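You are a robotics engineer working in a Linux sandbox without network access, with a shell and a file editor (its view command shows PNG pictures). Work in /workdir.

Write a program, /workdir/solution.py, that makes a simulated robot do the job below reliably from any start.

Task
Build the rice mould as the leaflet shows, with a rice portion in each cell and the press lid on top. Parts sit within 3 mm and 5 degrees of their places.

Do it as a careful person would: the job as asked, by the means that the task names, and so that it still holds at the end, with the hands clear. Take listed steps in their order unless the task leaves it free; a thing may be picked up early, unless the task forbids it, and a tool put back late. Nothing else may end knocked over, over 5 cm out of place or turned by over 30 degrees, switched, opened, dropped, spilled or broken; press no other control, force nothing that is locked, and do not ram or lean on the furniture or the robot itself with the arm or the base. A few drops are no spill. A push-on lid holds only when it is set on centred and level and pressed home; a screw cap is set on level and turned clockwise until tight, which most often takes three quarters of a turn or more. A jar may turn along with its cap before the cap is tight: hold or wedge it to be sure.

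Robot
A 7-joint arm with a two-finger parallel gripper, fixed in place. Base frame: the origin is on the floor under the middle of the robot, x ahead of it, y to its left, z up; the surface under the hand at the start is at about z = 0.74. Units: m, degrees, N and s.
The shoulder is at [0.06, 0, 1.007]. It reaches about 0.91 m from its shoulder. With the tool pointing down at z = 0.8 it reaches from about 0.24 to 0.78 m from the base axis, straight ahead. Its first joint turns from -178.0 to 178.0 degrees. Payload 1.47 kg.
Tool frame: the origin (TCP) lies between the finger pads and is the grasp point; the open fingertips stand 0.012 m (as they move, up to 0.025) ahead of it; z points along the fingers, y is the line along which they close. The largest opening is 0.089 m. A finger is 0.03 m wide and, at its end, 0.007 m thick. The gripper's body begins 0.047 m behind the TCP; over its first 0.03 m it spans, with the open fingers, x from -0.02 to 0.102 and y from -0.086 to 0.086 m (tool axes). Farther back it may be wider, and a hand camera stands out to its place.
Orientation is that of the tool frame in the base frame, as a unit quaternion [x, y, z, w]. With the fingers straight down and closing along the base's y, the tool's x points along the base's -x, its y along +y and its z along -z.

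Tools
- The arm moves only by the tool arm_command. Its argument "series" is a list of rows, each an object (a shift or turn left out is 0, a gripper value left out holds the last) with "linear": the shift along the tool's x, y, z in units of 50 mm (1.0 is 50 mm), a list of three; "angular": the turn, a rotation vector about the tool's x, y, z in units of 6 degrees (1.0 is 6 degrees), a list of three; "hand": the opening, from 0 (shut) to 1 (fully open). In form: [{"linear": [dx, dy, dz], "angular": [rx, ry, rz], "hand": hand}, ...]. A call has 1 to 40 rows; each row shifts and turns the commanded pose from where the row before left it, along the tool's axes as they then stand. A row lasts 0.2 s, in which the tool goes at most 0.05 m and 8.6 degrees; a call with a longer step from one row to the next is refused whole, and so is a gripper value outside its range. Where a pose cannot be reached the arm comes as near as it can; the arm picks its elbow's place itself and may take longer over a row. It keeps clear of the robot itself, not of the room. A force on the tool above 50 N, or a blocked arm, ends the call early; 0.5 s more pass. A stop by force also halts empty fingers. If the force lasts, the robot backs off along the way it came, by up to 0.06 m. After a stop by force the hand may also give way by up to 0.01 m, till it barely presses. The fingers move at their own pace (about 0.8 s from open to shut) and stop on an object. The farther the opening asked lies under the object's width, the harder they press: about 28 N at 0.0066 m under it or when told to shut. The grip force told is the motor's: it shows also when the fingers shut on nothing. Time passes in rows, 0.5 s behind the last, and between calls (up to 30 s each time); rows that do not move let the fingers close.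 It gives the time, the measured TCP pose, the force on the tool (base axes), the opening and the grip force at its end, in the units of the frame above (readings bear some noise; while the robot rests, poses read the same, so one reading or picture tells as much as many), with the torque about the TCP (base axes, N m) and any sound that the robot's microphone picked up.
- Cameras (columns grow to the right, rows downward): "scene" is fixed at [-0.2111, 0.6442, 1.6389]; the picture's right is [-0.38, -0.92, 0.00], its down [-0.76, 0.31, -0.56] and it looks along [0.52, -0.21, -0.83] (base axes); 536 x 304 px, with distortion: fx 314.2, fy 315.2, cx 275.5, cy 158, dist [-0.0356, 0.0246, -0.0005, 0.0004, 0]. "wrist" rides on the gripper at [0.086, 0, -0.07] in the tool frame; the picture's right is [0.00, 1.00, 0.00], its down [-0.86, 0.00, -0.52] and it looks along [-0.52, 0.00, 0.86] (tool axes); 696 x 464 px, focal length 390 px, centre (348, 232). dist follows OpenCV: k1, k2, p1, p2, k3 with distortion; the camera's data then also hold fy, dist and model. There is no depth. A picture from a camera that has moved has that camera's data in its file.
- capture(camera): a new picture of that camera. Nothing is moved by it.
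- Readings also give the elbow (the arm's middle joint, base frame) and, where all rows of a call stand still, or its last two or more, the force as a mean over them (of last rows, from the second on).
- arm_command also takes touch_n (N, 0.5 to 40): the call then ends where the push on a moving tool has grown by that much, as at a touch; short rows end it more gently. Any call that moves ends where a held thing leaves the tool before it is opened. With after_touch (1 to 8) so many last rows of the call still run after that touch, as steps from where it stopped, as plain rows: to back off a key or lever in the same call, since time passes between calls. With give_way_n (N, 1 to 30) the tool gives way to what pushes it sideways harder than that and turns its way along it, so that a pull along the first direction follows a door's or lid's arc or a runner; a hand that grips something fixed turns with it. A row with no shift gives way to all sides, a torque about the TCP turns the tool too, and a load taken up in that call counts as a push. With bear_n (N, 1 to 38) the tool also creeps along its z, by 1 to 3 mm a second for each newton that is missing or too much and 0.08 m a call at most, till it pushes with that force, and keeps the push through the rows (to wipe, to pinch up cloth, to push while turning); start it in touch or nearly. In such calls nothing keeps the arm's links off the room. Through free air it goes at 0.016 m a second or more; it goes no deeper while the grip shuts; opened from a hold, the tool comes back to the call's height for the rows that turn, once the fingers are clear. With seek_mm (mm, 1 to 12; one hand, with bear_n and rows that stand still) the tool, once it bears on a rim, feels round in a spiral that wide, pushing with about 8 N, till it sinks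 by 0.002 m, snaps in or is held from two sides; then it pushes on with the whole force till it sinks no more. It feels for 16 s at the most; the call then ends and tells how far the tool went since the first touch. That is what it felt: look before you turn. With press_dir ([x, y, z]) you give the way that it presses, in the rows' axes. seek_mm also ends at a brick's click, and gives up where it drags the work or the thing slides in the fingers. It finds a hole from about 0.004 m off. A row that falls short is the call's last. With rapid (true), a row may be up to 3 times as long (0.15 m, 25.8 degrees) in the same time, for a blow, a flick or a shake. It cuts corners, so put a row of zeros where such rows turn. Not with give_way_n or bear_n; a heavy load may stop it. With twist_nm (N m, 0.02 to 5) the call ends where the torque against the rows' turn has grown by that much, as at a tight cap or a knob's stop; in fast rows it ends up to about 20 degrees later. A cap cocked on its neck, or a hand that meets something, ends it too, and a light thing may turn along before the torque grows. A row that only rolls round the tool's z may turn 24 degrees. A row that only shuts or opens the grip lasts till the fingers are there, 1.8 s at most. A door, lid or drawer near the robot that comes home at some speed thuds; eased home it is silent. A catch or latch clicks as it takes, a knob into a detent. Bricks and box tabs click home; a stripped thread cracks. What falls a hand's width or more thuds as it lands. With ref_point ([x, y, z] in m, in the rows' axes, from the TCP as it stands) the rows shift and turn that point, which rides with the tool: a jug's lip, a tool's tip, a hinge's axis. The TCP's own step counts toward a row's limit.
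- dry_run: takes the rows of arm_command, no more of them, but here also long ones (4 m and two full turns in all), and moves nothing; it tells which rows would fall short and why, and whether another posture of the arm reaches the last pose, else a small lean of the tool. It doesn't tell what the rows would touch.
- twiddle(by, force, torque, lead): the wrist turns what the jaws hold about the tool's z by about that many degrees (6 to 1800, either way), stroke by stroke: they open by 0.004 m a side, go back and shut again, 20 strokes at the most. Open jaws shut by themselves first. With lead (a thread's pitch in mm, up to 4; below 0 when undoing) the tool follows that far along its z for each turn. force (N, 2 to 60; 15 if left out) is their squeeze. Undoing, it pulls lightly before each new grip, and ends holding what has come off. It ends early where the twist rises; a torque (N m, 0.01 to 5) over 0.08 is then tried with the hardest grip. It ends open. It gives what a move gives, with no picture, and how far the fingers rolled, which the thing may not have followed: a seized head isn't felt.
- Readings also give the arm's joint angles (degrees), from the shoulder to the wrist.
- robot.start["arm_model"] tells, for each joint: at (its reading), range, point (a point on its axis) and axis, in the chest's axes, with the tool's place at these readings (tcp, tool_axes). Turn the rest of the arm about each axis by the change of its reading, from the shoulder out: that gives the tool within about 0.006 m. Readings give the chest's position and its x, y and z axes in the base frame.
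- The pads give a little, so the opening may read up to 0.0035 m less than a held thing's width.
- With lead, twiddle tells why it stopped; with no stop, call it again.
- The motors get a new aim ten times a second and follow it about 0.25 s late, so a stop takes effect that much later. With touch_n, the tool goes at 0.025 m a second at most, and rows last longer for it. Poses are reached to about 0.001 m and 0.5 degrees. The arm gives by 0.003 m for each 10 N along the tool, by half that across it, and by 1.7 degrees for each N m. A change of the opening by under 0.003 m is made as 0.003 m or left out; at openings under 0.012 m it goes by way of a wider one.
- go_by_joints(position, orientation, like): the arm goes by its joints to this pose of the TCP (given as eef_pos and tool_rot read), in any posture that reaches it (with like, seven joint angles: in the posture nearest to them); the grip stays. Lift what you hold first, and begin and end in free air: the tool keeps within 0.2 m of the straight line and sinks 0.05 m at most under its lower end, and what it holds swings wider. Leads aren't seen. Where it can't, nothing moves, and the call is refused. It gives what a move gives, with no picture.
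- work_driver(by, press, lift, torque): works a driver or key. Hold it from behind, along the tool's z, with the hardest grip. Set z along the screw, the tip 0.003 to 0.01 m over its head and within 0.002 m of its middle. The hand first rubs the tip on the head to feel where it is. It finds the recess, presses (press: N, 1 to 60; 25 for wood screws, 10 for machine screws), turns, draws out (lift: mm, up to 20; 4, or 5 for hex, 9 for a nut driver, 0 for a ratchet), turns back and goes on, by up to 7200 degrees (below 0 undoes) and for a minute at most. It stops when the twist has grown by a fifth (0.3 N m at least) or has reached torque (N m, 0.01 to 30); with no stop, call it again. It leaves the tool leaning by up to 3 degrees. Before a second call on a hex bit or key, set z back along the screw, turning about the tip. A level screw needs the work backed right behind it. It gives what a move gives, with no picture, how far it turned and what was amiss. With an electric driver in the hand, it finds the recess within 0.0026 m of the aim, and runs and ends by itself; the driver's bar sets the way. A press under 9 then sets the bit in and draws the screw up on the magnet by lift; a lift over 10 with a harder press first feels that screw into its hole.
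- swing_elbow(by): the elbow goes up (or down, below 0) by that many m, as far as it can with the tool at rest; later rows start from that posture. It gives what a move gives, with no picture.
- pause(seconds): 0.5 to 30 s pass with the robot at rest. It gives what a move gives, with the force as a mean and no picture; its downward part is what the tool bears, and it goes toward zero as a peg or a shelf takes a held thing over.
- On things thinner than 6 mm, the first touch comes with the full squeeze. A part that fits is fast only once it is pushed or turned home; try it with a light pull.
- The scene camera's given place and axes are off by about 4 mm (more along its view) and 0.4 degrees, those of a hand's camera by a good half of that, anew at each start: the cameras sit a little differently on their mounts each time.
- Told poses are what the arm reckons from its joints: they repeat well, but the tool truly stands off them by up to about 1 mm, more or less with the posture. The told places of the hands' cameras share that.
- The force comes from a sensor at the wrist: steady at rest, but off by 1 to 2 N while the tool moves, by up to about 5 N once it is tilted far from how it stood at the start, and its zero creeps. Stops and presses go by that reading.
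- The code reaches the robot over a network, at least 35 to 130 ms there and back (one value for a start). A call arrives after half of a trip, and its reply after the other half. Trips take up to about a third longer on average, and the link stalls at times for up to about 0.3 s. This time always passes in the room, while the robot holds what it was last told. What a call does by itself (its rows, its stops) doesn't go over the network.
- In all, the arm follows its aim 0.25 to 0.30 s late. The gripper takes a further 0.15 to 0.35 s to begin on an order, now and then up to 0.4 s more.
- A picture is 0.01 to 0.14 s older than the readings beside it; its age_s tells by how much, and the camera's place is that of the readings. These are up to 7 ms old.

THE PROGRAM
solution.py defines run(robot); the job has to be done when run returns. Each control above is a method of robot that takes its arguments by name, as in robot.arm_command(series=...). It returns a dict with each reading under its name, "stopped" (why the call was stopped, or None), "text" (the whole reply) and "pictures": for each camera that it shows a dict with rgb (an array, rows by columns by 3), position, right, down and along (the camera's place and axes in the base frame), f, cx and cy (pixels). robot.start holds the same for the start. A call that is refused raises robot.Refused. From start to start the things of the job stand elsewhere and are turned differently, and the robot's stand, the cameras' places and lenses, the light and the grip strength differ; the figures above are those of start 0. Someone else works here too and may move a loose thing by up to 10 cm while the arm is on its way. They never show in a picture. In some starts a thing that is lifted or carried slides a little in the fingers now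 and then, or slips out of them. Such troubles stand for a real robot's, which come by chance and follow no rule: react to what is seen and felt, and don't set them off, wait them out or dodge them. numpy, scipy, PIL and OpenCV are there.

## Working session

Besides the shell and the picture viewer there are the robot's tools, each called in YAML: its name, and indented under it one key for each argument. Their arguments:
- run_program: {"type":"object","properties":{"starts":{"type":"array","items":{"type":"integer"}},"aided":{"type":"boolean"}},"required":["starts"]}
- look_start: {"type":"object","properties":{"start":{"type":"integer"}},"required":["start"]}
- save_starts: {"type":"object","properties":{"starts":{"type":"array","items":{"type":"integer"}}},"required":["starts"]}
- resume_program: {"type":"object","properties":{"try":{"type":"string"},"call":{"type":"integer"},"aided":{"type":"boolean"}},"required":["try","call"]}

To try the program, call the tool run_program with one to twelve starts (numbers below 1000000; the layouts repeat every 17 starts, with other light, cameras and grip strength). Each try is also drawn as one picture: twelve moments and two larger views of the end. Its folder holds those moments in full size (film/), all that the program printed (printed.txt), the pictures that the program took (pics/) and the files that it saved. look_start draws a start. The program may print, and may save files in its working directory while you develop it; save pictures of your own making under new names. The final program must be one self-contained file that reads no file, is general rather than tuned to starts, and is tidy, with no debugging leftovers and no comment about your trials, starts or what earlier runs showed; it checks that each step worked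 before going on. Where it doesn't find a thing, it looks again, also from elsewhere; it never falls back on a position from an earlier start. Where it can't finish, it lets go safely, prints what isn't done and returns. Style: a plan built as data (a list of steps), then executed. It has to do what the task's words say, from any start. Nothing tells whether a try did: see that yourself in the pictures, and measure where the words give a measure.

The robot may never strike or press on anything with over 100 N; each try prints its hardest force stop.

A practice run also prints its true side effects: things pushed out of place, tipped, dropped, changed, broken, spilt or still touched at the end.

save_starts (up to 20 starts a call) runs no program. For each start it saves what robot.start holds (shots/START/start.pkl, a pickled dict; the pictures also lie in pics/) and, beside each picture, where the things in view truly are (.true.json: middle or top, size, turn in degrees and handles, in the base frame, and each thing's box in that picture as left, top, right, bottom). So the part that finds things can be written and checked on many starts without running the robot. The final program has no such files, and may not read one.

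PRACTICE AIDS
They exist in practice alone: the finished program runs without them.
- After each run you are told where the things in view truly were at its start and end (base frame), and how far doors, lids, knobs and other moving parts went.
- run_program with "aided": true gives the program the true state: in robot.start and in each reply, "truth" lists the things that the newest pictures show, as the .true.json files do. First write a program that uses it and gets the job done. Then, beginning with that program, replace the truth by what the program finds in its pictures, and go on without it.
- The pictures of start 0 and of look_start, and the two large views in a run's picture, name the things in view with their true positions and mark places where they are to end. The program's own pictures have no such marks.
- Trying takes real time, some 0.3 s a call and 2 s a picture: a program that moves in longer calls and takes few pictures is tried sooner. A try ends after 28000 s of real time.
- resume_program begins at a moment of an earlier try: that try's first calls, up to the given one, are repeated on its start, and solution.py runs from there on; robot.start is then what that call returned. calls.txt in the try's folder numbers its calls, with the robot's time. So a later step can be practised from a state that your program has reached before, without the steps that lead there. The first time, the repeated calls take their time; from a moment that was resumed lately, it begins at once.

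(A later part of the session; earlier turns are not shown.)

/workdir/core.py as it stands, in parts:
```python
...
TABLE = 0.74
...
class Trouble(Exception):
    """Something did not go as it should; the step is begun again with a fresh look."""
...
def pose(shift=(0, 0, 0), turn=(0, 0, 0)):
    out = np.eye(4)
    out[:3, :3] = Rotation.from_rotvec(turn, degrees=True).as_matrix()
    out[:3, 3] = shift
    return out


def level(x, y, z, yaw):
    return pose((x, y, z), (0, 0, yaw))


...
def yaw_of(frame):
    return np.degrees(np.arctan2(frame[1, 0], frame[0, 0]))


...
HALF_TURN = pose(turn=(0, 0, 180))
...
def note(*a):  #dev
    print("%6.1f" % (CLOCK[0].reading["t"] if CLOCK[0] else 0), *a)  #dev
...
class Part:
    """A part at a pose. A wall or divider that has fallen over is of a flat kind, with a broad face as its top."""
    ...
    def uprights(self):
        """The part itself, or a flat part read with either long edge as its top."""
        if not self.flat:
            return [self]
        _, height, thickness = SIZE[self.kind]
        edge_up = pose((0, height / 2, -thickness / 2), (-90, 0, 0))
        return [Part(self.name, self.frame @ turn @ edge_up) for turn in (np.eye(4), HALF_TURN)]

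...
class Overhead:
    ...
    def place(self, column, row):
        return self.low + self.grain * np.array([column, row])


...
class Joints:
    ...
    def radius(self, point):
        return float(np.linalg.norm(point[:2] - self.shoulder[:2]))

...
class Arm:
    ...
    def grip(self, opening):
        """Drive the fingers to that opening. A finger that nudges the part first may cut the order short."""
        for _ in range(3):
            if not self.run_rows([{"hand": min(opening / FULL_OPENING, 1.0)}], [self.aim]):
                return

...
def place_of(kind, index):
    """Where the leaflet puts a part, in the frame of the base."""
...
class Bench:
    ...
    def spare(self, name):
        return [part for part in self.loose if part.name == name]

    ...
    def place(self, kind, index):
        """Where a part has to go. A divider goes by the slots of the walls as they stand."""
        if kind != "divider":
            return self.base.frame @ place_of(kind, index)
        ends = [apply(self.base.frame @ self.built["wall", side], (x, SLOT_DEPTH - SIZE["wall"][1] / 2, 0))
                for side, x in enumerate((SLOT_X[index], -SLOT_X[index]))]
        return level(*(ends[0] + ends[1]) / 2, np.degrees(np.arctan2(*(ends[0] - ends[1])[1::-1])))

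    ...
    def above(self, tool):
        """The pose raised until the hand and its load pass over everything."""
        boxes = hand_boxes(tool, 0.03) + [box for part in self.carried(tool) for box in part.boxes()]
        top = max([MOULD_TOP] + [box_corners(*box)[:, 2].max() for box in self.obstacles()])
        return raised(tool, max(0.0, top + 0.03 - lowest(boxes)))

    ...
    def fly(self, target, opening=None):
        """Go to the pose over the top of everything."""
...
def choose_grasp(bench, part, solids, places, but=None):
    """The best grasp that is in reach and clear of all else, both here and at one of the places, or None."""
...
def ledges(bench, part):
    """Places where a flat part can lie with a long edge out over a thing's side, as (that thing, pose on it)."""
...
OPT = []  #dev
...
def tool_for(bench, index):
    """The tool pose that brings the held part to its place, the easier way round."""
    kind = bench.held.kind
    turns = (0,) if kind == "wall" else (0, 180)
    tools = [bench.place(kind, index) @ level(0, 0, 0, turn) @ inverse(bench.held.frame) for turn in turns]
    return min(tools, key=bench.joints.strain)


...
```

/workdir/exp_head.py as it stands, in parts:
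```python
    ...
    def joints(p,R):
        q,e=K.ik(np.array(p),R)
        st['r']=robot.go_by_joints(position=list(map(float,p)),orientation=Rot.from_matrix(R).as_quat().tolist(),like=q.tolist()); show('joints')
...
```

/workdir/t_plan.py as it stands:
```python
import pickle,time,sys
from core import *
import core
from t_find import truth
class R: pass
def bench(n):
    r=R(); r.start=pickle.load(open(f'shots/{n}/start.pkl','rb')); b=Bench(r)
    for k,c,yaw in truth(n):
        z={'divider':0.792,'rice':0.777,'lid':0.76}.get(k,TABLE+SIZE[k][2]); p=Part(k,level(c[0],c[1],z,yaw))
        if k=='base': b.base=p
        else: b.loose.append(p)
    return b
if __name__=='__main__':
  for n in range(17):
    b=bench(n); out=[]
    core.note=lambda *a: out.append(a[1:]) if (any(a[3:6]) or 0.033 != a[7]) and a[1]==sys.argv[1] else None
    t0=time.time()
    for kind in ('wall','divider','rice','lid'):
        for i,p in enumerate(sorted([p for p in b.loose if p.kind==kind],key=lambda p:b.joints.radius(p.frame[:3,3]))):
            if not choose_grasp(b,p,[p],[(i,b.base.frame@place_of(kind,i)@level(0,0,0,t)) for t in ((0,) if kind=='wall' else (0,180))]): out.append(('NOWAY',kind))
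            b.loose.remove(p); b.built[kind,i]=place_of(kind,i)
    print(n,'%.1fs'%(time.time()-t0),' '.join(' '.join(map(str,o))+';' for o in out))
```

```bash
cd /workdir && cat > t_ledge2.py <<'E'
import sys,time
from core import *
import core
from t_plan import bench
core.note=lambda *a: None
for n in map(int,sys.argv[1:]):
    out=[]
    for k in (1,2,3,6):
        b=bench(n)
        b.base=max([Part('base',b.base.frame@t) for t in (np.eye(4),HALF_TURN)],key=lambda x:b.joints.radius((x.frame@place_of('wall',0))[:3,3]))
        for i,w in enumerate(b.spare('wall')): b.loose.remove(w); b.built['wall',i]=place_of('wall',i)
        ds=sorted(b.spare('divider'),key=lambda p:b.joints.radius(p.frame[:3,3]))
        if not b.spare('rack'):
            c=np.mean([d.frame[:3,3] for d in ds],axis=0)
            b.loose.append(Part('rack',level(c[0],c[1],TABLE+0.022,yaw_of(ds[0].frame)+90)))
        order=(0,5,2,3,1,4)
        for i,d in enumerate(ds[:k]):
            b.loose.remove(d)
            if i<k-1: b.built['divider',order[i]]=place_of('divider',order[i])
        places=[(0,b.place('divider',order[k-1])@level(0,0,0,t)) for t in (0,180)]
        p=Part('flat divider',level(0.3,0.9,TABLE+0.004,0)); b.loose.append(p)
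        ok=[]; L=ledges(b,p)
        for ledge,on_it in L:
            laid=Part(p.kind,ledge.frame@on_it)
            if choose_grasp(b,laid,laid.uprights()[:1],places,but=p): ok.append((ledge.kind,*core.OPT[2:4])); break
        out.append('k%d %d %s'%(k,len(L),ok))
    print(n,'; '.join(out),flush=True)
E
export OMP_NUM_THREADS=1; (timeout 550 python t_ledge2.py 0 1 2 3 4 5 6 7 8 > o1.txt 2>&1 &  timeout 550 python t_ledge2.py 9 10 11 12 13 14 15 16 > o2.txt 2>&1; wait); cat o1.txt o2.txt
```

```text
0 k1 9 [('lid', 12, 40)]; k2 11 [('rack', 0, 35)]; k3 11 [('rack', 0, 35)]; k6 16 [('rack', 0, 35)]
1 k1 9 [('lid', -24, 45)]; k2 11 [('rack', 30, 40)]; k3 11 [('rack', 18, 35)]; k6 16 [('rack', 24, 40)]
2 k1 9 [('lid', 18, 45)]; k2 11 [('rack', 0, 35)]; k3 11 [('rack', 0, 35)]; k6 16 [('rack', 0, 35)]
3 k1 9 [('lid', 18, 35)]; k2 11 [('rack', 18, 45)]; k3 11 [('rack', 18, 45)]; k6 16 [('rack', 18, 45)]
4 k1 9 [('lid', -6, 35)]; k2 11 [('lid', -6, 35)]; k3 11 [('lid', -6, 35)]; k6 16 [('lid', -6, 35)]
5 k1 9 [('rack', 0, 40)]; k2 11 [('rack', 12, 35)]; k3 11 [('rack', 12, 35)]; k6 16 [('rack', 12, 35)]
6 k1 9 [('rack', 6, 35)]; k2 11 [('rack', 6, 35)]; k3 11 [('rack', 6, 35)]; k6 16 [('rack', 6, 35)]
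7 k1 9 [('rack', 0, 35)]; k2 11 [('rack', 0, 35)]; k3 11 [('rack', 0, 35)]; k6 16 [('rack', 0, 35)]
8 k1 9 [('lid', -6, 35)]; k2 11 [('rack', 24, 45)]; k3 11 [('rack', 24, 45)]; k6 16 [('rack', 24, 45)]
9 k1 9 []; k2 11 [('rack', 0, 35)]; k3 11 [('rack', 0, 35)]; k6 16 [('rack', 0, 35)]
10 k1 8 [('lid', 0, 45)]; k2 11 [('rack', 6, 45)]; k3 11 [('rack', 6, 45)]; k6 16 [('rack', 6, 45)]
11 k1 9 [('lid', 0, 45)]; k2 11 [('rack', 6, 35)]; k3 11 [('rack', 6, 35)]; k6 16 [('rack', 6, 35)]
12 k1 9 [('lid', 0, 45)]; k2 11 [('rack', 6, 45)]; k3 11 [('rack', 6, 45)]; k6 16 [('rack', 6, 45)]
13 k1 9 [('lid', 6, 35)]; k2 11 [('rack', 0, 35)]; k3 11 [('rack', 0, 35)]; k6 16 [('rack', 0, 35)]
14 k1 9 [('lid', -12, 35)]; k2 11 [('rack', 0, 40)]; k3 11 [('rack', 0, 40)]; k6 16 [('rack', 0, 40)]
15 k1 9 [('lid', 6, 40)]; k2 11 [('rack', 0, 35)]; k3 11 [('rack', 0, 35)]; k6 16 [('rack', 0, 35)]
16 k1 9 [('lid', -6, 35)]; k2 11 [('rack', 12, 35)]; k3 11 [('rack', 12, 35)]; k6 16 [('rack', 12, 35)]
```

```bash
cd /workdir && cat > x_drop3.py <<'E'

DROPS = {"wall": [0, 1], "divider": [1]}
_put = put
def put(bench):
    kind = bench.held.kind
    rng = np.random.default_rng(int(abs(bench.arm.correction[0, 3]) * 1e7) + len(kind))
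    if DROPS.get(kind) and DROPS[kind].pop(0):
        there, here = bench.above(tool_for(bench, bench.grasp.place)), bench.above(bench.arm.goal)
        if kind == "wall":
            t = rng.uniform(0.0, 0.7)
            tool = pose((there - here)[:3, 3] * t) @ here @ pose(turn=(rng.choice([-1, 1]) * 14, 0, rng.uniform(-12, 12)))
        else:
            t = rng.uniform(0.2, 0.6)
            tool = pose((there - here)[:3, 3] * t) @ here @ pose(turn=(rng.uniform(-6, 6), 0, rng.uniform(-25, 25)))
        bench.fly(tool)
        bench.arm.grip(0.06)
        note("DROPPED", kind, round(t, 2))
        raise Trouble("dropped")
    _put(bench)
PLAN = PLAN[:6]
E
cat core.py x_drop3.py > solution.py && python -c "import solution"
```

```text
(no output)
```

run_program:
  starts: [9,13,4,12,15,7]
  aided: true

```text
start 9: the program ran to its end; ended at 365 s after 216 calls; force stops 0; side effects: none; picture: runs/058_start9/film.png
truly, at the start (base frame, m): mould base middle [0.671, -0.049, 0.753], turned -100.0 degrees; slotted wall middle [0.893, 0.226, 0.765], turned -88.0 degrees; slotted wall middle [0.811, 0.294, 0.765], turned 68.0 degrees; divider middle [0.662, 0.341, 0.772], turned -96.0 degrees; divider middle [0.659, 0.305, 0.772], turned -96.0 degrees; divider middle [0.655, 0.269, 0.772], turned -96.0 degrees; divider middle [0.651, 0.234, 0.772], turned -96.0 degrees; divider middle [0.647, 0.198, 0.772], turned -96.0 degrees; divider middle [0.644, 0.162, 0.772], turned -96.0 degrees; rice portion middle [0.545, -0.293, 0.76], turned -87.0 degrees; rice portion middle [0.548, -0.363, 0.76], turned -87.0 degrees; rice portion middle [0.552, -0.433, 0.76], turned -87.0 degrees; rice portion middle [0.628, -0.324, 0.76], turned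 -87.0 degrees; rice portion middle [0.632, -0.394, 0.76], turned -87.0 degrees; press lid middle [0.86, -0.074, 0.764], turned -95.0 degrees
truly, at the end (base frame, m): mould base middle [0.671, -0.049, 0.753], turned -100.0 degrees; slotted wall middle [0.637, -0.043, 0.781], turned -100.0 degrees; slotted wall middle [0.706, -0.055, 0.781], turned -100.0 degrees; divider middle [0.651, -0.163, 0.786], turned -99.0 degrees; rice portion middle [0.545, -0.293, 0.76], turned -87.0 degrees; rice portion middle [0.548, -0.363, 0.76], turned -87.0 degrees; rice portion middle [0.552, -0.433, 0.76], turned -87.0 degrees; rice portion middle [0.628, -0.324, 0.76], turned -87.0 degrees; rice portion middle [0.632, -0.394, 0.76], turned -87.0 degrees; press lid middle [0.861, -0.075, 0.764], turned -95.0 degrees; red tray middle [0.589, -0.361, 0.745], turned -87.0 degrees; mould leaflet middle [1.071, -0.155, 0.873], turned -87.0 degrees

start 13: the program ran to its end; ended at 447 s after 258 calls; force stops 0; side effects: none; picture: runs/058_start13/film.png
truly, at the start (base frame, m): mould base middle [0.585, 0.058, 0.753], turned -92.0 degrees; slotted wall middle [0.738, 0.395, 0.765], turned -61.0 degrees; slotted wall middle [0.627, 0.375, 0.765], turned 85.0 degrees; divider middle [0.512, 0.432, 0.772], turned -79.0 degrees; divider middle [0.518, 0.396, 0.772], turned -79.0 degrees; divider middle [0.525, 0.361, 0.772], turned -79.0 degrees; divider middle [0.532, 0.325, 0.772], turned -79.0 degrees; divider middle [0.538, 0.29, 0.772], turned -79.0 degrees; divider middle [0.545, 0.255, 0.772], turned -79.0 degrees; rice portion middle [0.494, -0.222, 0.76], turned -81.0 degrees; rice portion middle [0.505, -0.291, 0.76], turned -81.0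 degrees; rice portion middle [0.515, -0.36, 0.76], turned -81.0 degrees; rice portion middle [0.581, -0.244, 0.76], turned -81.0 degrees; rice portion middle [0.591, -0.313, 0.76], turned -81.0 degrees; press lid middle [0.739, 0.005, 0.764], turned -100.0 degrees; divider rack middle [0.528, 0.343, 0.751], turned -79.0 degrees
truly, at the end (base frame, m): mould base middle [0.585, 0.058, 0.753], turned -92.0 degrees; slotted wall middle [0.55, 0.06, 0.781], turned 88.0 degrees; slotted wall middle [0.619, 0.057, 0.781], turned -92.0 degrees; divider middle [0.512, 0.431, 0.772], turned -80.0 degrees; divider middle [0.519, 0.396, 0.772], turned -80.0 degrees; divider middle [0.525, 0.36, 0.772], turned -80.0 degrees; divider middle [0.532, 0.325, 0.772], turned -80.0 degrees; divider middle [0.58, -0.057, 0.786], turned -92.0 degrees; divider middle [0.588, 0.174, 0.786], turned -92.0 degrees; rice portion middle [0.494, -0.222, 0.76], turned -81.0 degrees; rice portion middle [0.505, -0.291, 0.76], turned -81.0 degrees; rice portion middle [0.515, -0.36, 0.76], turned -81.0 degrees; rice portion middle [0.581, -0.244, 0.76], turned -81.0 degrees; rice portion middle [0.591, -0.313, 0.76], turned -81.0 degrees; press lid middle [0.739, 0.005, 0.764], turned -100.0 degrees; red tray middle [0.545, -0.285, 0.745], turned -81.0 degrees

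start 4: the program ran to its end; ended at 333 s after 191 calls; force stops 0; side effects: none; picture: runs/058_start4/film.png
truly, at the start (base frame, m): mould base middle [0.433, 0.116, 0.753], turned 175.0 degrees; slotted wall middle [0.683, 0.365, 0.765], turned -113.0 degrees; slotted wall middle [0.575, 0.341, 0.765], turned 91.0 degrees; divider middle [0.495, 0.478, 0.772], turned -109.0 degrees; divider middle [0.483, 0.444, 0.772], turned -109.0 degrees; divider middle [0.471, 0.41, 0.772], turned -109.0 degrees; divider middle [0.46, 0.376, 0.772], turned -109.0 degrees; divider middle [0.448, 0.342, 0.772], turned -109.0 degrees; divider middle [0.436, 0.308, 0.772], turned -109.0 degrees; rice portion middle [0.538, -0.165, 0.76], turned -86.0 degrees; rice portion middle [0.543, -0.234, 0.76], turned -86.0 degrees; rice portion middle [0.548, -0.304, 0.76], turned -86.0 degrees; rice portion middle [0.622, -0.193, 0.76], turned -86.0 degrees; rice portion middle [0.627, -0.263, 0.76], turned -86.0 degrees; press lid middle [0.682, 0.059, 0.764], turned -79.0 degrees; divider rack middle [0.466, 0.393, 0.751], turned -109.0 degrees
truly, at the end (base frame, m): mould base middle [0.433, 0.116, 0.753], turned 175.0 degrees; slotted wall middle [0.43, 0.081, 0.781], turned -5.0 degrees; slotted wall middle [0.436, 0.151, 0.781], turned -5.0 degrees; divider middle [0.548, 0.106, 0.786], turned -5.0 degrees; divider middle [0.318, 0.126, 0.786], turned 175.0 degrees; rice portion middle [0.538, -0.165, 0.76], turned -86.0 degrees; rice portion middle [0.543, -0.234, 0.76], turned -86.0 degrees; rice portion middle [0.548, -0.304, 0.76], turned -86.0 degrees; rice portion middle [0.622, -0.193, 0.76], turned -86.0 degrees; rice portion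 middle [0.627, -0.263, 0.76], turned -86.0 degrees; press lid middle [0.683, 0.059, 0.764], turned -79.0 degrees; divider rack middle [0.465, 0.393, 0.751], turned -109.0 degrees; red tray middle [0.584, -0.231, 0.745], turned -86.0 degrees; mould leaflet middle [0.931, 0.131, 0.873], turned -97.0 degrees

start 12: the program ran to its end; ended at 258 s after 157 calls; force stops 0; side effects: none; picture: runs/058_start12/film.png
truly, at the start (base frame, m): mould base middle [0.513, 0.063, 0.753], turned -95.0 degrees; slotted wall middle [0.637, 0.331, 0.765], turned -97.0 degrees; slotted wall middle [0.585, 0.365, 0.765], turned 90.0 degrees; divider middle [0.396, 0.43, 0.772], turned -57.0 degrees; divider middle [0.416, 0.4, 0.772], turned -57.0 degrees; divider middle [0.436, 0.37, 0.772], turned -57.0 degrees; divider middle [0.456, 0.34, 0.772], turned -57.0 degrees; divider middle [0.476, 0.31, 0.772], turned -57.0 degrees; divider middle [0.495, 0.28, 0.772], turned -57.0 degrees; rice portion middle [0.463, -0.183, 0.76], turned -83.0 degrees; rice portion middle [0.472, -0.252, 0.76], turned -83.0 degrees; rice portion middle [0.481, -0.322, 0.76], turned -83.0 degrees; rice portion middle [0.548, -0.207, 0.76], turned -83.0 degrees; rice portion middle [0.557, -0.276, 0.76], turned -83.0 degrees; press lid middle [0.71, -0.03, 0.764], turned 90.0 degrees; divider rack middle [0.446, 0.355, 0.751], turned -57.0 degrees
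truly, at the end (base frame, m): mould base middle [0.513, 0.063, 0.753], turned -95.0 degrees; slotted wall middle [0.477, 0.066, 0.781], turned -95.0 degrees; slotted wall middle [0.547, 0.06, 0.781], turned -95.0 degrees; divider middle [0.396, 0.429, 0.772], turned -56.0 degrees; divider middle [0.416, 0.399, 0.772], turned -56.0 degrees; divider middle [0.436, 0.369, 0.772], turned -56.0 degrees; divider middle [0.503, -0.052, 0.786], turned -94.0 degrees; divider middle [0.521, 0.177, 0.786], turned -94.0 degrees; divider middle [0.478, 0.233, 0.756], turned -89.0 degrees; rice portion middle [0.463, -0.183, 0.76], turned -83.0 degrees; rice portion middle [0.472, -0.252, 0.76], turned -83.0 degrees; rice portion middle [0.481, -0.322, 0.76], turned -83.0 degrees; rice portion middle [0.548, -0.207, 0.76], turned -83.0 degrees; rice portion middle [0.557, -0.276, 0.76], turned -83.0 degrees; press lid middle [0.71, -0.03, 0.764], turned 90.0 degrees; red tray middle [0.512, -0.247, 0.745], turned -83.0 degrees

start 15: the program ran to its end; ended at 364 s after 234 calls; force stops 0; side effects: none; picture: runs/058_start15/film.png
truly, at the start (base frame, m): mould base middle [0.593, -0.049, 0.753], turned -79.0 degrees; slotted wall middle [0.807, 0.28, 0.765], turned -97.0 degrees; slotted wall middle [0.667, 0.279, 0.765], turned 91.0 degrees; divider middle [0.582, 0.366, 0.772], turned -102.0 degrees; divider middle [0.575, 0.33, 0.772], turned -102.0 degrees; divider middle [0.568, 0.295, 0.772], turned -102.0 degrees; divider middle [0.56, 0.26, 0.772], turned -102.0 degrees; divider middle [0.553, 0.225, 0.772], turned -102.0 degrees; divider middle [0.546, 0.189, 0.772], turned -102.0 degrees; rice portion middle [0.494, -0.324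, 0.76], turned -78.0 degrees; rice portion middle [0.509, -0.392, 0.76], turned -78.0 degrees; rice portion middle [0.524, -0.461, 0.76], turned -78.0 degrees; rice portion middle [0.581, -0.34, 0.76], turned -78.0 degrees; rice portion middle [0.596, -0.409, 0.76], turned -78.0 degrees; press lid middle [0.779, -0.017, 0.764], turned 77.0 degrees; red tray middle [0.549, -0.384, 0.745], turned -78.0 degrees
truly, at the end (base frame, m): mould base middle [0.593, -0.049, 0.753], turned -79.0 degrees; slotted wall middle [0.559, -0.057, 0.781], turned 101.0 degrees; slotted wall middle [0.627, -0.042, 0.781], turned -79.0 degrees; divider middle [0.582, 0.366, 0.772], turned -102.0 degrees; divider middle [0.575, 0.33, 0.772], turned -102.0 degrees; divider middle [0.568, 0.295, 0.772], turned -102.0 degrees; divider middle [0.56, 0.26, 0.772], turned -102.0 degrees; divider middle [0.615, -0.162, 0.786], turned -78.0 degrees; divider middle [0.571, 0.063, 0.786], turned -77.0 degrees; rice portion middle [0.494, -0.324, 0.76], turned -78.0 degrees; rice portion middle [0.509, -0.392, 0.76], turned -78.0 degrees; rice portion middle [0.524, -0.461, 0.76], turned -78.0 degrees; rice portion middle [0.581, -0.34, 0.76], turned -78.0 degrees; rice portion middle [0.596, -0.409, 0.76], turned -78.0 degrees; press lid middle [0.779, -0.017, 0.764], turned 77.0 degrees; red tray middle [0.549, -0.384, 0.745], turned -78.0 degrees

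start 7: the program ran to its end; ended at 348 s after 206 calls; force stops 0; side effects: none; picture: runs/058_start7/film.png
truly, at the start (base frame, m): mould base middle [0.59, 0.057, 0.753], turned 12.0 degrees; slotted wall middle [0.632, 0.408, 0.765], turned -84.0 degrees; slotted wall middle [0.587, 0.359, 0.765], turned 92.0 degrees; divider middle [0.509, 0.46, 0.772], turned -107.0 degrees; divider middle [0.498, 0.425, 0.772], turned -107.0 degrees; divider middle [0.488, 0.391, 0.772], turned -107.0 degrees; divider middle [0.477, 0.356, 0.772], turned -107.0 degrees; divider middle [0.466, 0.322, 0.772], turned -107.0 degrees; divider middle [0.455, 0.288, 0.772], turned -107.0 degrees; rice portion middle [0.516, -0.163, 0.76], turned -63.0 degrees; rice portion middle [0.547, -0.226, 0.76], turned -63.0 degrees; rice portion middle [0.578, -0.289, 0.76], turned -63.0 degrees; rice portion middle [0.605, -0.158, 0.76], turned -63.0 degrees; rice portion middle [0.636, -0.221, 0.76], turned -63.0 degrees; press lid middle [0.723, 0.342, 0.764], turned 84.0 degrees; divider rack middle [0.482, 0.374, 0.751], turned -107.0 degrees
truly, at the end (base frame, m):
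```

```bash
cd /workdir && for s in 12 7 9; do echo "=== $s"; sed -n '/== wall 2/,$p' runs/058_start$s/printed.txt | grep -vE '^ \[|inhand|hold q|held|track|let go|dip|^ *[0-9.]+ TROUBLE' | cut -c1-200; done; grep -l "Not done" runs/058*/printed.txt
```

```text
=== 12
  66.9 == wall 2
  66.9 grasp wall r 0.660 0 0 0 0.033 0.012 eye 0.062
  73.7   confirm 0.91 0 [-2.13 5.23 0.00 | 0.00 0.00 -0.14] T(-0.1 -0.0 0.0 yaw -0 tilt 0)
  79.2   grip 0.0122 24.6 [0.3, -0.2, -0.1] [0.75 -0.34 0.53 | -0.10 -0.24 -0.29]
  86.0 DROPPED wall 0.62
wall 2: dropped
  86.0 LOST wall [535.06 168.03 885.53 | 10.36 -12.04 -95.43]
  90.5 survey {'wall': [(0.89, 'flat wall')]}
 110.2   askew [1. 1. 1. 1.] flat wall [513.60 171.35 778.42 | 0.11 0.81 73.02]
 110.2   stray at [513.30 170.61 778.00 | 0.00 0.00 72.98]
 110.2   TRUTH [('wall', [0.516, 0.173, 0.772], -108.0, 90), ('wall', [0.547, 0.06, 0.781], -95.0, 0)]
 110.2 grasp wall r 0.484 -0.07 0 50 0.033 0.012 eye 0.083
 127.5   confirm 1.00 1 [1.12 -0.48 0.00 | 0.00 0.00 -0.27] T(2.0 -1.4 0.0 yaw -1 tilt 90)
 132.9   grip 0.023 23.9 [1.7, -0.7, 5.6] [-0.35 1.54 -3.33 | -0.32 0.03 0.22]
 157.2   seat 0 [-0.25 -0.72 -0.44 | 0.01 0.01 -0.18] [0.2, -0.5, -0.9] [0.17, 0.03, 0.0]
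 161.7   check 1.00 [-1.03 0.43 0.65 | -0.00 0.25 0.08]
 161.7   placed T(0.7 -1.5 0.0 yaw -1 tilt 180)
 161.7 == divider 1
 161.7 grasp divider r 0.511 0 0 0 0.025 0.004 eye 0.070
 166.8   confirm 0.92 [-2.70344982e-03  0.00000000e+00 -6.15272420e-08] [-0.00 -4.85 0.06 | 4.92 0.00 -0.03] T(-1.4 1.2 -0.2 yaw -1 tilt 8)
 172.3   grip 0.0038 21.8 [0.5, -0.3, 0.0] [-0.05 0.02 0.08 | 0.10 0.07 0.08]
 176.8 DROPPED divider 0.26
divider 1: dropped
 176.8 LOST divider [496.80 254.60 876.18 | 1.48 -6.05 -137.40]
 192.4   in rack 5 of 6
 192.4   stray 0.68 0.95 [474.74 230.91 756.14 | 0.18 72.66 -161.93] lean 48
 192.4   stray at [474.74 230.91 756.14 | 0.18 72.66 -161.93]
 192.4   TRUTH [('ider', [0.395, 0.431, 0.772], -57.0, 0), ('ider', [0.415, 0.401, 0.772], -57.0, 0), ('ider', [0.435, 0.371, 0.772], -57.0, 0), ('ider', [0.455, 0.341, 0.772], -57.0, 0), ('ider', [0.
 192.4 grasp divider r 0.620 0 0 40 0.016 0.004 eye 0.085
 192.4 grasp divider r 0.515 -0.01 -24 45 0.016 0.004 eye 0.049
 192.4 grasp divider r 0.653 -0.01 -6 35 0.016 0.004 eye 0.094
 192.4 grasp divider r 0.667 0 18 35 0.016 0.004 eye 0.110
 192.4 grasp divider r 0.515 0 0 0 0.025 0.004 eye 0.070
 201.2   confirm 0.97 [-1.34803644e-03  0.00000000e+00 -3.04944688e-08] [0.00 0.47 0.02 | 1.54 -0.01 0.50] T(-1.8 -0.1 -0.0 yaw -2 tilt 0)
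 206.6   grip 0.0038 21.9 [-0.1, 0.4, -0.1] [0.17 -0.07 0.14 | -0.02 0.00 0.05]
 218.7   seat 0 [-0.31 -0.34 -0.37 | 0.11 -0.00 -0.05] [0.5, 0.6, 0.1] [-0.01, 0.06, -0.02]
 223.4   check 0.90 [-0.00 0.21 2.00 | 0.00 0.00 0.48]
 223.4   placed T(1.4 0.8 0.0 yaw -0 tilt 0)
 223.4 == divider 6
 223.4 grasp divider r 0.480 0 -12 45 0.025 0.004 eye 0.099
 223.4 grasp divider r 0.620 0 0 40 0.016 0.004 eye 0.085
 223.4 grasp divider r 0.516 -0.01 -24 45 0.016 0.004 eye 0.049
 223.4 grasp divider r 0.653 -0.01 -6 35 0.016 0.004 eye 0.094
 223.4 grasp divider r 0.667 0 18 35 0.016 0.004 eye 0.110
 223.4 grasp divider r 0.519 0 0 0 0.025 0.004 eye 0.070
 234.1   confirm 1.00 [-5.38048236e-04  0.00000000e+00 -1.21127906e-08] [0.00 0.60 0.02 | 0.08 0.00 0.64] T(-1.9 0.1 -0.0 yaw -1 tilt 0)
 239.5   grip 0.0038 22.0 [0.5, -0.1, -0.2] [-0.30 -0.19 0.24 | 0.12 -0.11 0.07]
 252.2   seat 0 [0.37 -0.62 -0.49 | -0.11 -0.11 -0.09] [0.0, -0.2, 0.7] [-0.01, 0.0, -0.01]
 257.3   check 0.90 [-0.00 0.20 2.30 | 0.00 0.00 0.27]
 257.3   placed T(1.8 0.0 0.0 yaw -0 tilt 0)
END                                                                                                                                                                                                     
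=== 7
  93.9 == wall 2
  93.9 grasp wall r 0.703 0 0 0 0.033 0.012 eye 0.062
 100.6   confirm 1.00 2 [-1.24 0.40 0.00 | 0.00 0.00 0.04] T(-0.6 -1.2 0.0 yaw -0 tilt 0)
 106.8   grip 0.0119 27.5 [-0.1, 0.2, 0.2] [-0.15 0.03 0.36 | 0.25 -0.07 0.06]
 114.3 DROPPED wall 0.64
wall 2: dropped
 114.3 LOST wall [599.16 204.33 885.40 | 11.21 -10.21 -78.95]
 120.0 survey {'wall': [(0.87, 'flat wall')]}
 143.8   askew [0.96 0.96] flat wall [641.94 213.29 767.90 | -6.43 5.05 102.88]
 143.8   stray at [641.94 213.29 767.90 | -6.43 5.05 102.88]
 143.8   TRUTH [('wall', [0.642, 0.213, 0.761], -77.0, 90), ('wall', [0.598, 0.022, 0.781], -168.0, 0)]
 143.8 grasp wall r 0.620 -0.04 0 35 0.021 0.012 eye 0.085
 161.5   confirm 0.91 1 [1.98 1.28 0.00 | 0.00 -0.00 -0.38] T(-1.4 -1.3 -0.9 yaw 0 tilt 90)
 167.4   grip 0.0173 27.8 [-1.7, -0.2, 3.3] [0.34 2.12 -0.82 | -0.72 -0.01 -0.08]
 184.6   seat 0 [0.48 -0.32 -7.96 | 0.08 0.02 0.07] [0.0, 0.1, -0.8] [0.04, 0.09, -0.01]
 191.9   seat 0.0015 [0.29 0.01 -0.56 | 0.07 0.14 0.07] [-0.4, -0.4, 0.2] [0.09, -0.08, 0.01]
 196.9   check 1.00 [0.54 -0.19 1.38 | -0.00 -0.25 0.02]
 196.9   placed T(0.2 0.5 0.0 yaw 0 tilt 180)
 196.9 == divider 1
 196.9 grasp divider r 0.489 0 0 0 0.025 0.004 eye 0.070
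 201.2   confirm 1.00 [-1.95754545e-16  0.00000000e+00 -4.39423804e-21] [0.00 -0.34 -0.00 | 0.44 0.00 -1.23] T(0.8 -0.6 0.0 yaw 1 tilt 0)
 206.9   grip 0.0041 25.6 [0.2, 0.3, 0.4] [0.04 0.26 0.52 | -0.05 -0.16 -0.24]
 212.6 DROPPED divider 0.46
divider 1: dropped
 212.6 LOST divider [569.08 192.14 875.98 | 1.08 6.03 149.02]
 230.1   in rack 5 of 6
 248.7   stray 1.00 1.00 [650.09 181.18 744.14 | 0.12 -0.11 0.11] lean 0
 248.7   stray at [650.08 181.19 744.00 | 0.00 0.00 0.10]
 248.7   TRUTH [('ider', [0.509, 0.458, 0.772], -108.0, 0), ('ider', [0.498, 0.424, 0.772], -108.0, 0), ('ider', [0.487, 0.39, 0.772], -108.0, 0), ('ider', [0.477, 0.356, 0.772], -108.0, 0), ('ider', 
 248.7 grasp divider r 0.477 0 0 35 0.02 0.004 eye 0.081
 248.7 grasp flat_divider r 0.617 0 0 0 0.0035 0.04 eye 0.091
 248.7   ledge rack [-105.00 0.00 4.00 | 0.00 0.00 90.00]
 255.8   confirm 1.00 2 [-0.17 0.28 0.00 | 0.00 0.00 -0.16] T(0.1 0.5 0.0 yaw -90 tilt 90)
 261.2   floor [-0.05 0.15 2.19 | 0.11 -0.11 -0.18] 0.0021902941176470576 [0.0, 0.5, 0.9]
 263.5   grip 0.0401 18.2 [0.2, 0.4, 1.2] [-0.25 -0.15 -0.21 | 0.11 -0.00 -0.18]
 269.7   ledge moved [-0.68 4.80 0.00 | 0.00 0.00 0.03]
 282.5 grasp divider r 0.473 0 0 35 0.02 0.004 eye 0.081
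 290.5   confirm 1.00 2 [0.17 -0.19 0.00 | 0.00 0.00 -0.36] T(0.9 -0.5 0.0 yaw -16 tilt 90)
 296.0   grip 0.0095 27.4 [-1.9, -1.7, 9.8] [0.54 -4.15 -1.83 | 0.91 -0.03 -0.24]
 312.1   seat 0 [0.36 -0.56 -0.85 | -0.16 -0.02 0.14] [-0.1, 0.3, 0.9] [-0.04, 0.0, 0.02]
 316.8   check 1.00 [-0.00 -0.01 1.79 | 0.00 0.00 0.23]
 316.8   placed T(-0.2 -0.3 0.0 yaw 0 tilt 179)
 316.8 == divider 6
 316.8 grasp divider r 0.518 0 0 0 0.025 0.004 eye 0.070
 321.9   confirm 1.00 [-2.68881447e-04  0.00000000e+00 -6.04600565e-09] [0.00 0.70 0.02 | 0.34 0.00 -0.63] T(0.2 -0.1 -0.0 yaw 1 tilt 0)
 327.1   grip 0.0041 26.0 [0.3, 0.1, 0.1] [-0.20 -0.20 -0.15 | -0.13 -0.04 -0.10]
 341.5   seat 0 [0.43 -0.51 -0.49 | -0.16 -0.02 0.12] [0.3, 0.4, 0.6] [-0.07, 0.03, 0.03]
 346.5   check 1.00 [-0.00 -0.25 1.72 | 0.00 0.00 0.02]
 346.5   placed 
END                                                                                                                                                                                                     
=== 9
  97.2 == wall 2
  97.2 grasp wall r 0.862 0 6 40 0.033 0.012 eye 0.088
 105.9   confirm 0.94 0 [-0.57 0.45 0.00 | 0.00 0.00 0.11] T(-1.1 -0.2 0.0 yaw 0 tilt 0)
 112.2   grip 0.0119 28.2 [0.0, -0.1, 0.1] [-0.15 -0.25 0.90 | 0.06 -0.13 0.20]
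 116.5 SWING REFUSED
 123.0 DROPPED wall 0.3
wall 2: dropped
 123.0 LOST wall [814.68 143.53 882.79 | 41.52 -42.14 -77.36]
 130.2 survey {'wall': [(0.83, 'flat wall')]}
 160.3   askew [0.95 0.95 0.95] flat wall [817.70 132.34 751.89 | -0.42 -0.31 74.66]
 160.3   stray at [817.67 132.31 752.00 | 0.00 0.00 74.66]
 160.3   TRUTH [('wall', [0.818, 0.133, 0.746], -105.0, 90), ('wall', [0.706, -0.055, 0.781], -100.0, 0)]
 160.3 grasp wall r 0.562 0 0 35 0.033 0.012 eye 0.075
 160.3 grasp flat_wall r 0.769 -0.03 -30 0 0.01 0.05 eye 0.121
 160.3   ledge base [-0.00 -51.00 12.00 | 0.00 0.00 180.00]
 178.1   confirm 0.99 1 [0.22 -0.11 0.00 | 0.00 0.00 0.00] T(0.5 -0.0 0.0 yaw 0 tilt 90)
 184.2   grip 0.05 16.1 [0.2, -0.4, 0.0] [0.13 0.06 -0.10 | -0.05 -0.04 -0.20]
 204.8 grasp wall r 0.562 0 0 35 0.033 0.012 eye 0.075
 216.0   confirm 0.85 0 [-0.29 -0.22 0.00 | 0.00 0.00 -0.18] T(0.4 -0.2 0.0 yaw -1 tilt 90)
 222.7   grip 0.0206 28.1 [-3.0, 0.1, 9.3] [0.26 5.24 -1.92 | -1.22 0.06 -0.01]
 225.8 SWING REFUSED
 243.9   seat 0 [0.88 0.24 -8.44 | -0.10 -0.25 -0.19] [-0.4, -0.2, 0.1] [-0.01, 0.07, -0.06]
 251.2   seat 0.0015 [0.83 -0.06 -0.74 | -0.07 0.07 -0.19] [0.5, 2.2, 0.5] [-0.07, 0.02, -0.1]
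 255.8   check 1.00 [0.64 0.19 0.60 | 0.00 0.10 0.15]
 255.8   placed T(1.0 0.2 0.0 yaw 0 tilt 180)
 255.8 == divider 1
 255.8 grasp divider r 0.605 0 0 0 0.025 0.004 eye 0.070
 262.7   confirm 0.92 [-8.10943472e-04  0.00000000e+00 -1.84514930e-08] [0.00 0.03 0.00 | 0.66 -0.00 0.22] T(-0.1 -1.2 0.0 yaw -0 tilt 0)
 268.2   grip 0.0038 25.5 [0.5, -0.2, -0.1] [-0.58 -0.09 -0.37 | -0.03 -0.08 0.08]
 273.6 DROPPED divider 0.44
divider 1: dropped
 273.6 LOST divider [664.59 118.31 876.57 | 0.00 -1.02 -169.56]
 294.2   in rack 5 of 6
 294.2   stray 0.75 0.63 [654.02 127.72 746.97 | -1.48 -5.11 -8.73] lean 5
 294.2   stray at [654.43 127.67 744.00 | 0.00 0.00 -8.86]
 294.2   TRUTH [('ider', [0.662, 0.341, 0.772], -96.0, 0), ('ider', [0.659, 0.305, 0.772], -96.0, 0), ('ider', [0.655, 0.269, 0.772], -96.0, 0), ('ider', [0.651, 0.233, 0.772], -96.0, 0), ('ider', [0.
 294.2 grasp divider r 0.620 0 0 0 0.025 0.004 eye 0.070
 303.0   confirm 1.00 [-2.69479279e-04  0.00000000e+00 -6.08956093e-09] [0.00 1.19 0.01 | -0.76 -0.01 0.56] T(0.3 -0.9 -0.0 yaw -1 tilt 0)
 308.6   grip 0.0038 25.4 [0.0, -0.8, 0.5] [-0.10 0.31 -0.48 | -0.07 0.09 -0.07]
 323.1   seat 0 [0.29 -0.02 -0.58 | 0.01 0.23 -0.12] [-0.1, -0.8, 0.6] [0.12, -0.04, 0.01]
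 328.1   check 1.00 [0.00 -0.07 2.01 | 0.00 0.00 0.47]
 328.1   placed T(-0.2 0.8 0.0 yaw 1 tilt 0)
 328.1 == divider 6
 328.1 grasp divider r 0.581 0 0 35 0.02 0.004 eye 0.081
 328.1 grasp divider r 0.635 0 0 0 0.025 0.004 eye 0.070
 337.1   confirm 0.97 [-2.70534478e-04  0.00000000e+00 -6.16656492e-09] [0.00 0.79 -0.00 | 0.51 -0.00 0.32] T(0.2 -0.8 0.0 yaw -0 tilt 0)
 342.8   grip 0.0038 26.0 [0.2, -0.5, 0.4] [0.11 -0.18 0.22 | 0.05 0.03 -0.08]
 358.8   seat 0 [0.54 0.50 -0.54 | 0.00 0.00 0.03] [0.6, -0.2, 1.0] [0.03, 0.05, 0.0]
 363.6   check 1.00 [-0.00 -0.69 1.42 | 0.00 0.00 0.05]
 363.6   placed T(0.2 0.1 0.0 yaw 1 tilt 0)
END                                                                                                                                                                                                     
```

```bash
cd /workdir && sed -i 's/PLAN = PLAN\[:6\]/PLAN = PLAN[:10]/' x_drop3.py && cat core.py x_drop3.py > solution.py && python -c "import solution"
```

```text
(no output)
```

run_program:
  starts: [9,12]
  aided: true

```text
start 9: the program ran to its end; ended at 503 s after 305 calls; force stops 0; side effects: none; picture: runs/059_start9/film.png
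truly, at the start (base frame, m): mould base middle [0.671, -0.049, 0.753], turned -100.0 degrees; slotted wall middle [0.893, 0.226, 0.765], turned -88.0 degrees; slotted wall middle [0.811, 0.294, 0.765], turned 68.0 degrees; divider middle [0.662, 0.341, 0.772], turned -96.0 degrees; divider middle [0.659, 0.305, 0.772], turned -96.0 degrees; divider middle [0.655, 0.269, 0.772], turned -96.0 degrees; divider middle [0.651, 0.234, 0.772], turned -96.0 degrees; divider middle [0.647, 0.198, 0.772], turned -96.0 degrees; divider middle [0.644, 0.162, 0.772], turned -96.0 degrees; rice portion middle [0.545, -0.293, 0.76], turned -87.0 degrees; rice portion middle [0.548, -0.363, 0.76], turned -87.0 degrees; rice portion middle [0.552, -0.433, 0.76], turned -87.0 degrees; rice portion middle [0.628, -0.324, 0.76], turned -87.0 degrees; rice portion middle [0.632, -0.394, 0.76], turned -87.0 degrees; press lid middle [0.86, -0.074, 0.764], turned -95.0 degrees
truly, at the end (base frame, m): mould base middle [0.671, -0.049, 0.753], turned -100.0 degrees; slotted wall middle [0.637, -0.043, 0.781], turned 80.0 degrees; slotted wall middle [0.706, -0.055, 0.781], turned -100.0 degrees; divider middle [0.683, 0.019, 0.786], turned -99.0 degrees; divider middle [0.667, -0.072, 0.786], turned -99.0 degrees; divider middle [0.675, -0.026, 0.786], turned -99.0 degrees; divider middle [0.651, -0.162, 0.786], turned -100.0 degrees; divider middle [0.692, 0.064, 0.786], turned -99.0 degrees; divider middle [0.659, -0.116, 0.786], turned 81.0 degrees; rice portion middle [0.545, -0.293, 0.76], turned -87.0 degrees; rice portion middle [0.548, -0.363, 0.76], turned -87.0 degrees; rice portion middle [0.552, -0.433, 0.76], turned -87.0 degrees; rice portion middle [0.628, -0.324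, 0.76], turned -87.0 degrees; rice portion middle [0.632, -0.394, 0.76], turned -87.0 degrees; press lid middle [0.862, -0.074, 0.764], turned -96.0 degrees; red tray middle [0.589, -0.361, 0.745], turned -87.0 degrees

start 12: the program ran to its end; ended at 681 s after 449 calls; force stops 0; side effects: none; picture: runs/059_start12/film.png
truly, at the start (base frame, m): mould base middle [0.513, 0.063, 0.753], turned -95.0 degrees; slotted wall middle [0.637, 0.331, 0.765], turned -97.0 degrees; slotted wall middle [0.585, 0.365, 0.765], turned 90.0 degrees; divider middle [0.396, 0.43, 0.772], turned -57.0 degrees; divider middle [0.416, 0.4, 0.772], turned -57.0 degrees; divider middle [0.436, 0.37, 0.772], turned -57.0 degrees; divider middle [0.456, 0.34, 0.772], turned -57.0 degrees; divider middle [0.476, 0.31, 0.772], turned -57.0 degrees; divider middle [0.495, 0.28, 0.772], turned -57.0 degrees; rice portion middle [0.463, -0.183, 0.76], turned -83.0 degrees; rice portion middle [0.472, -0.252, 0.76], turned -83.0 degrees; rice portion middle [0.481, -0.322, 0.76], turned -83.0 degrees; rice portion middle [0.548, -0.207, 0.76], turned -83.0 degrees; rice portion middle [0.557, -0.276, 0.76], turned -83.0 degrees; press lid middle [0.71, -0.03, 0.764], turned 90.0 degrees; divider rack middle [0.446, 0.355, 0.751], turned -57.0 degrees
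truly, at the end (base frame, m): mould base middle [0.513, 0.063, 0.753], turned -95.0 degrees; slotted wall middle [0.478, 0.065, 0.781], turned 85.0 degrees; slotted wall middle [0.548, 0.06, 0.781], turned -95.0 degrees; divider middle [0.396, 0.43, 0.772], turned -56.0 degrees; divider middle [0.416, 0.4, 0.772], turned -56.0 degrees; divider middle [0.436, 0.37, 0.772], turned -56.0 degrees; divider middle [0.456, 0.34, 0.772], turned -56.0 degrees; divider middle [0.476, 0.31, 0.772], turned -56.0 degrees; divider middle [0.502, 0.242, 0.756], turned -56.0 degrees; rice portion middle [0.463, -0.183, 0.76], turned -83.0 degrees; rice portion middle [0.472, -0.252, 0.76], turned -83.0 degrees; rice portion middle [0.481, -0.322, 0.76], turned -83.0 degrees; rice portion middle [0.548, -0.207, 0.76], turned -83.0 degrees; rice portion middle [0.557, -0.276, 0.76], turned -83.0 degrees; press lid middle [0.71, -0.03, 0.764], turned 90.0 degrees; divider rack middle [0.446, 0.355, 0.751], turned -56.0 degrees
```

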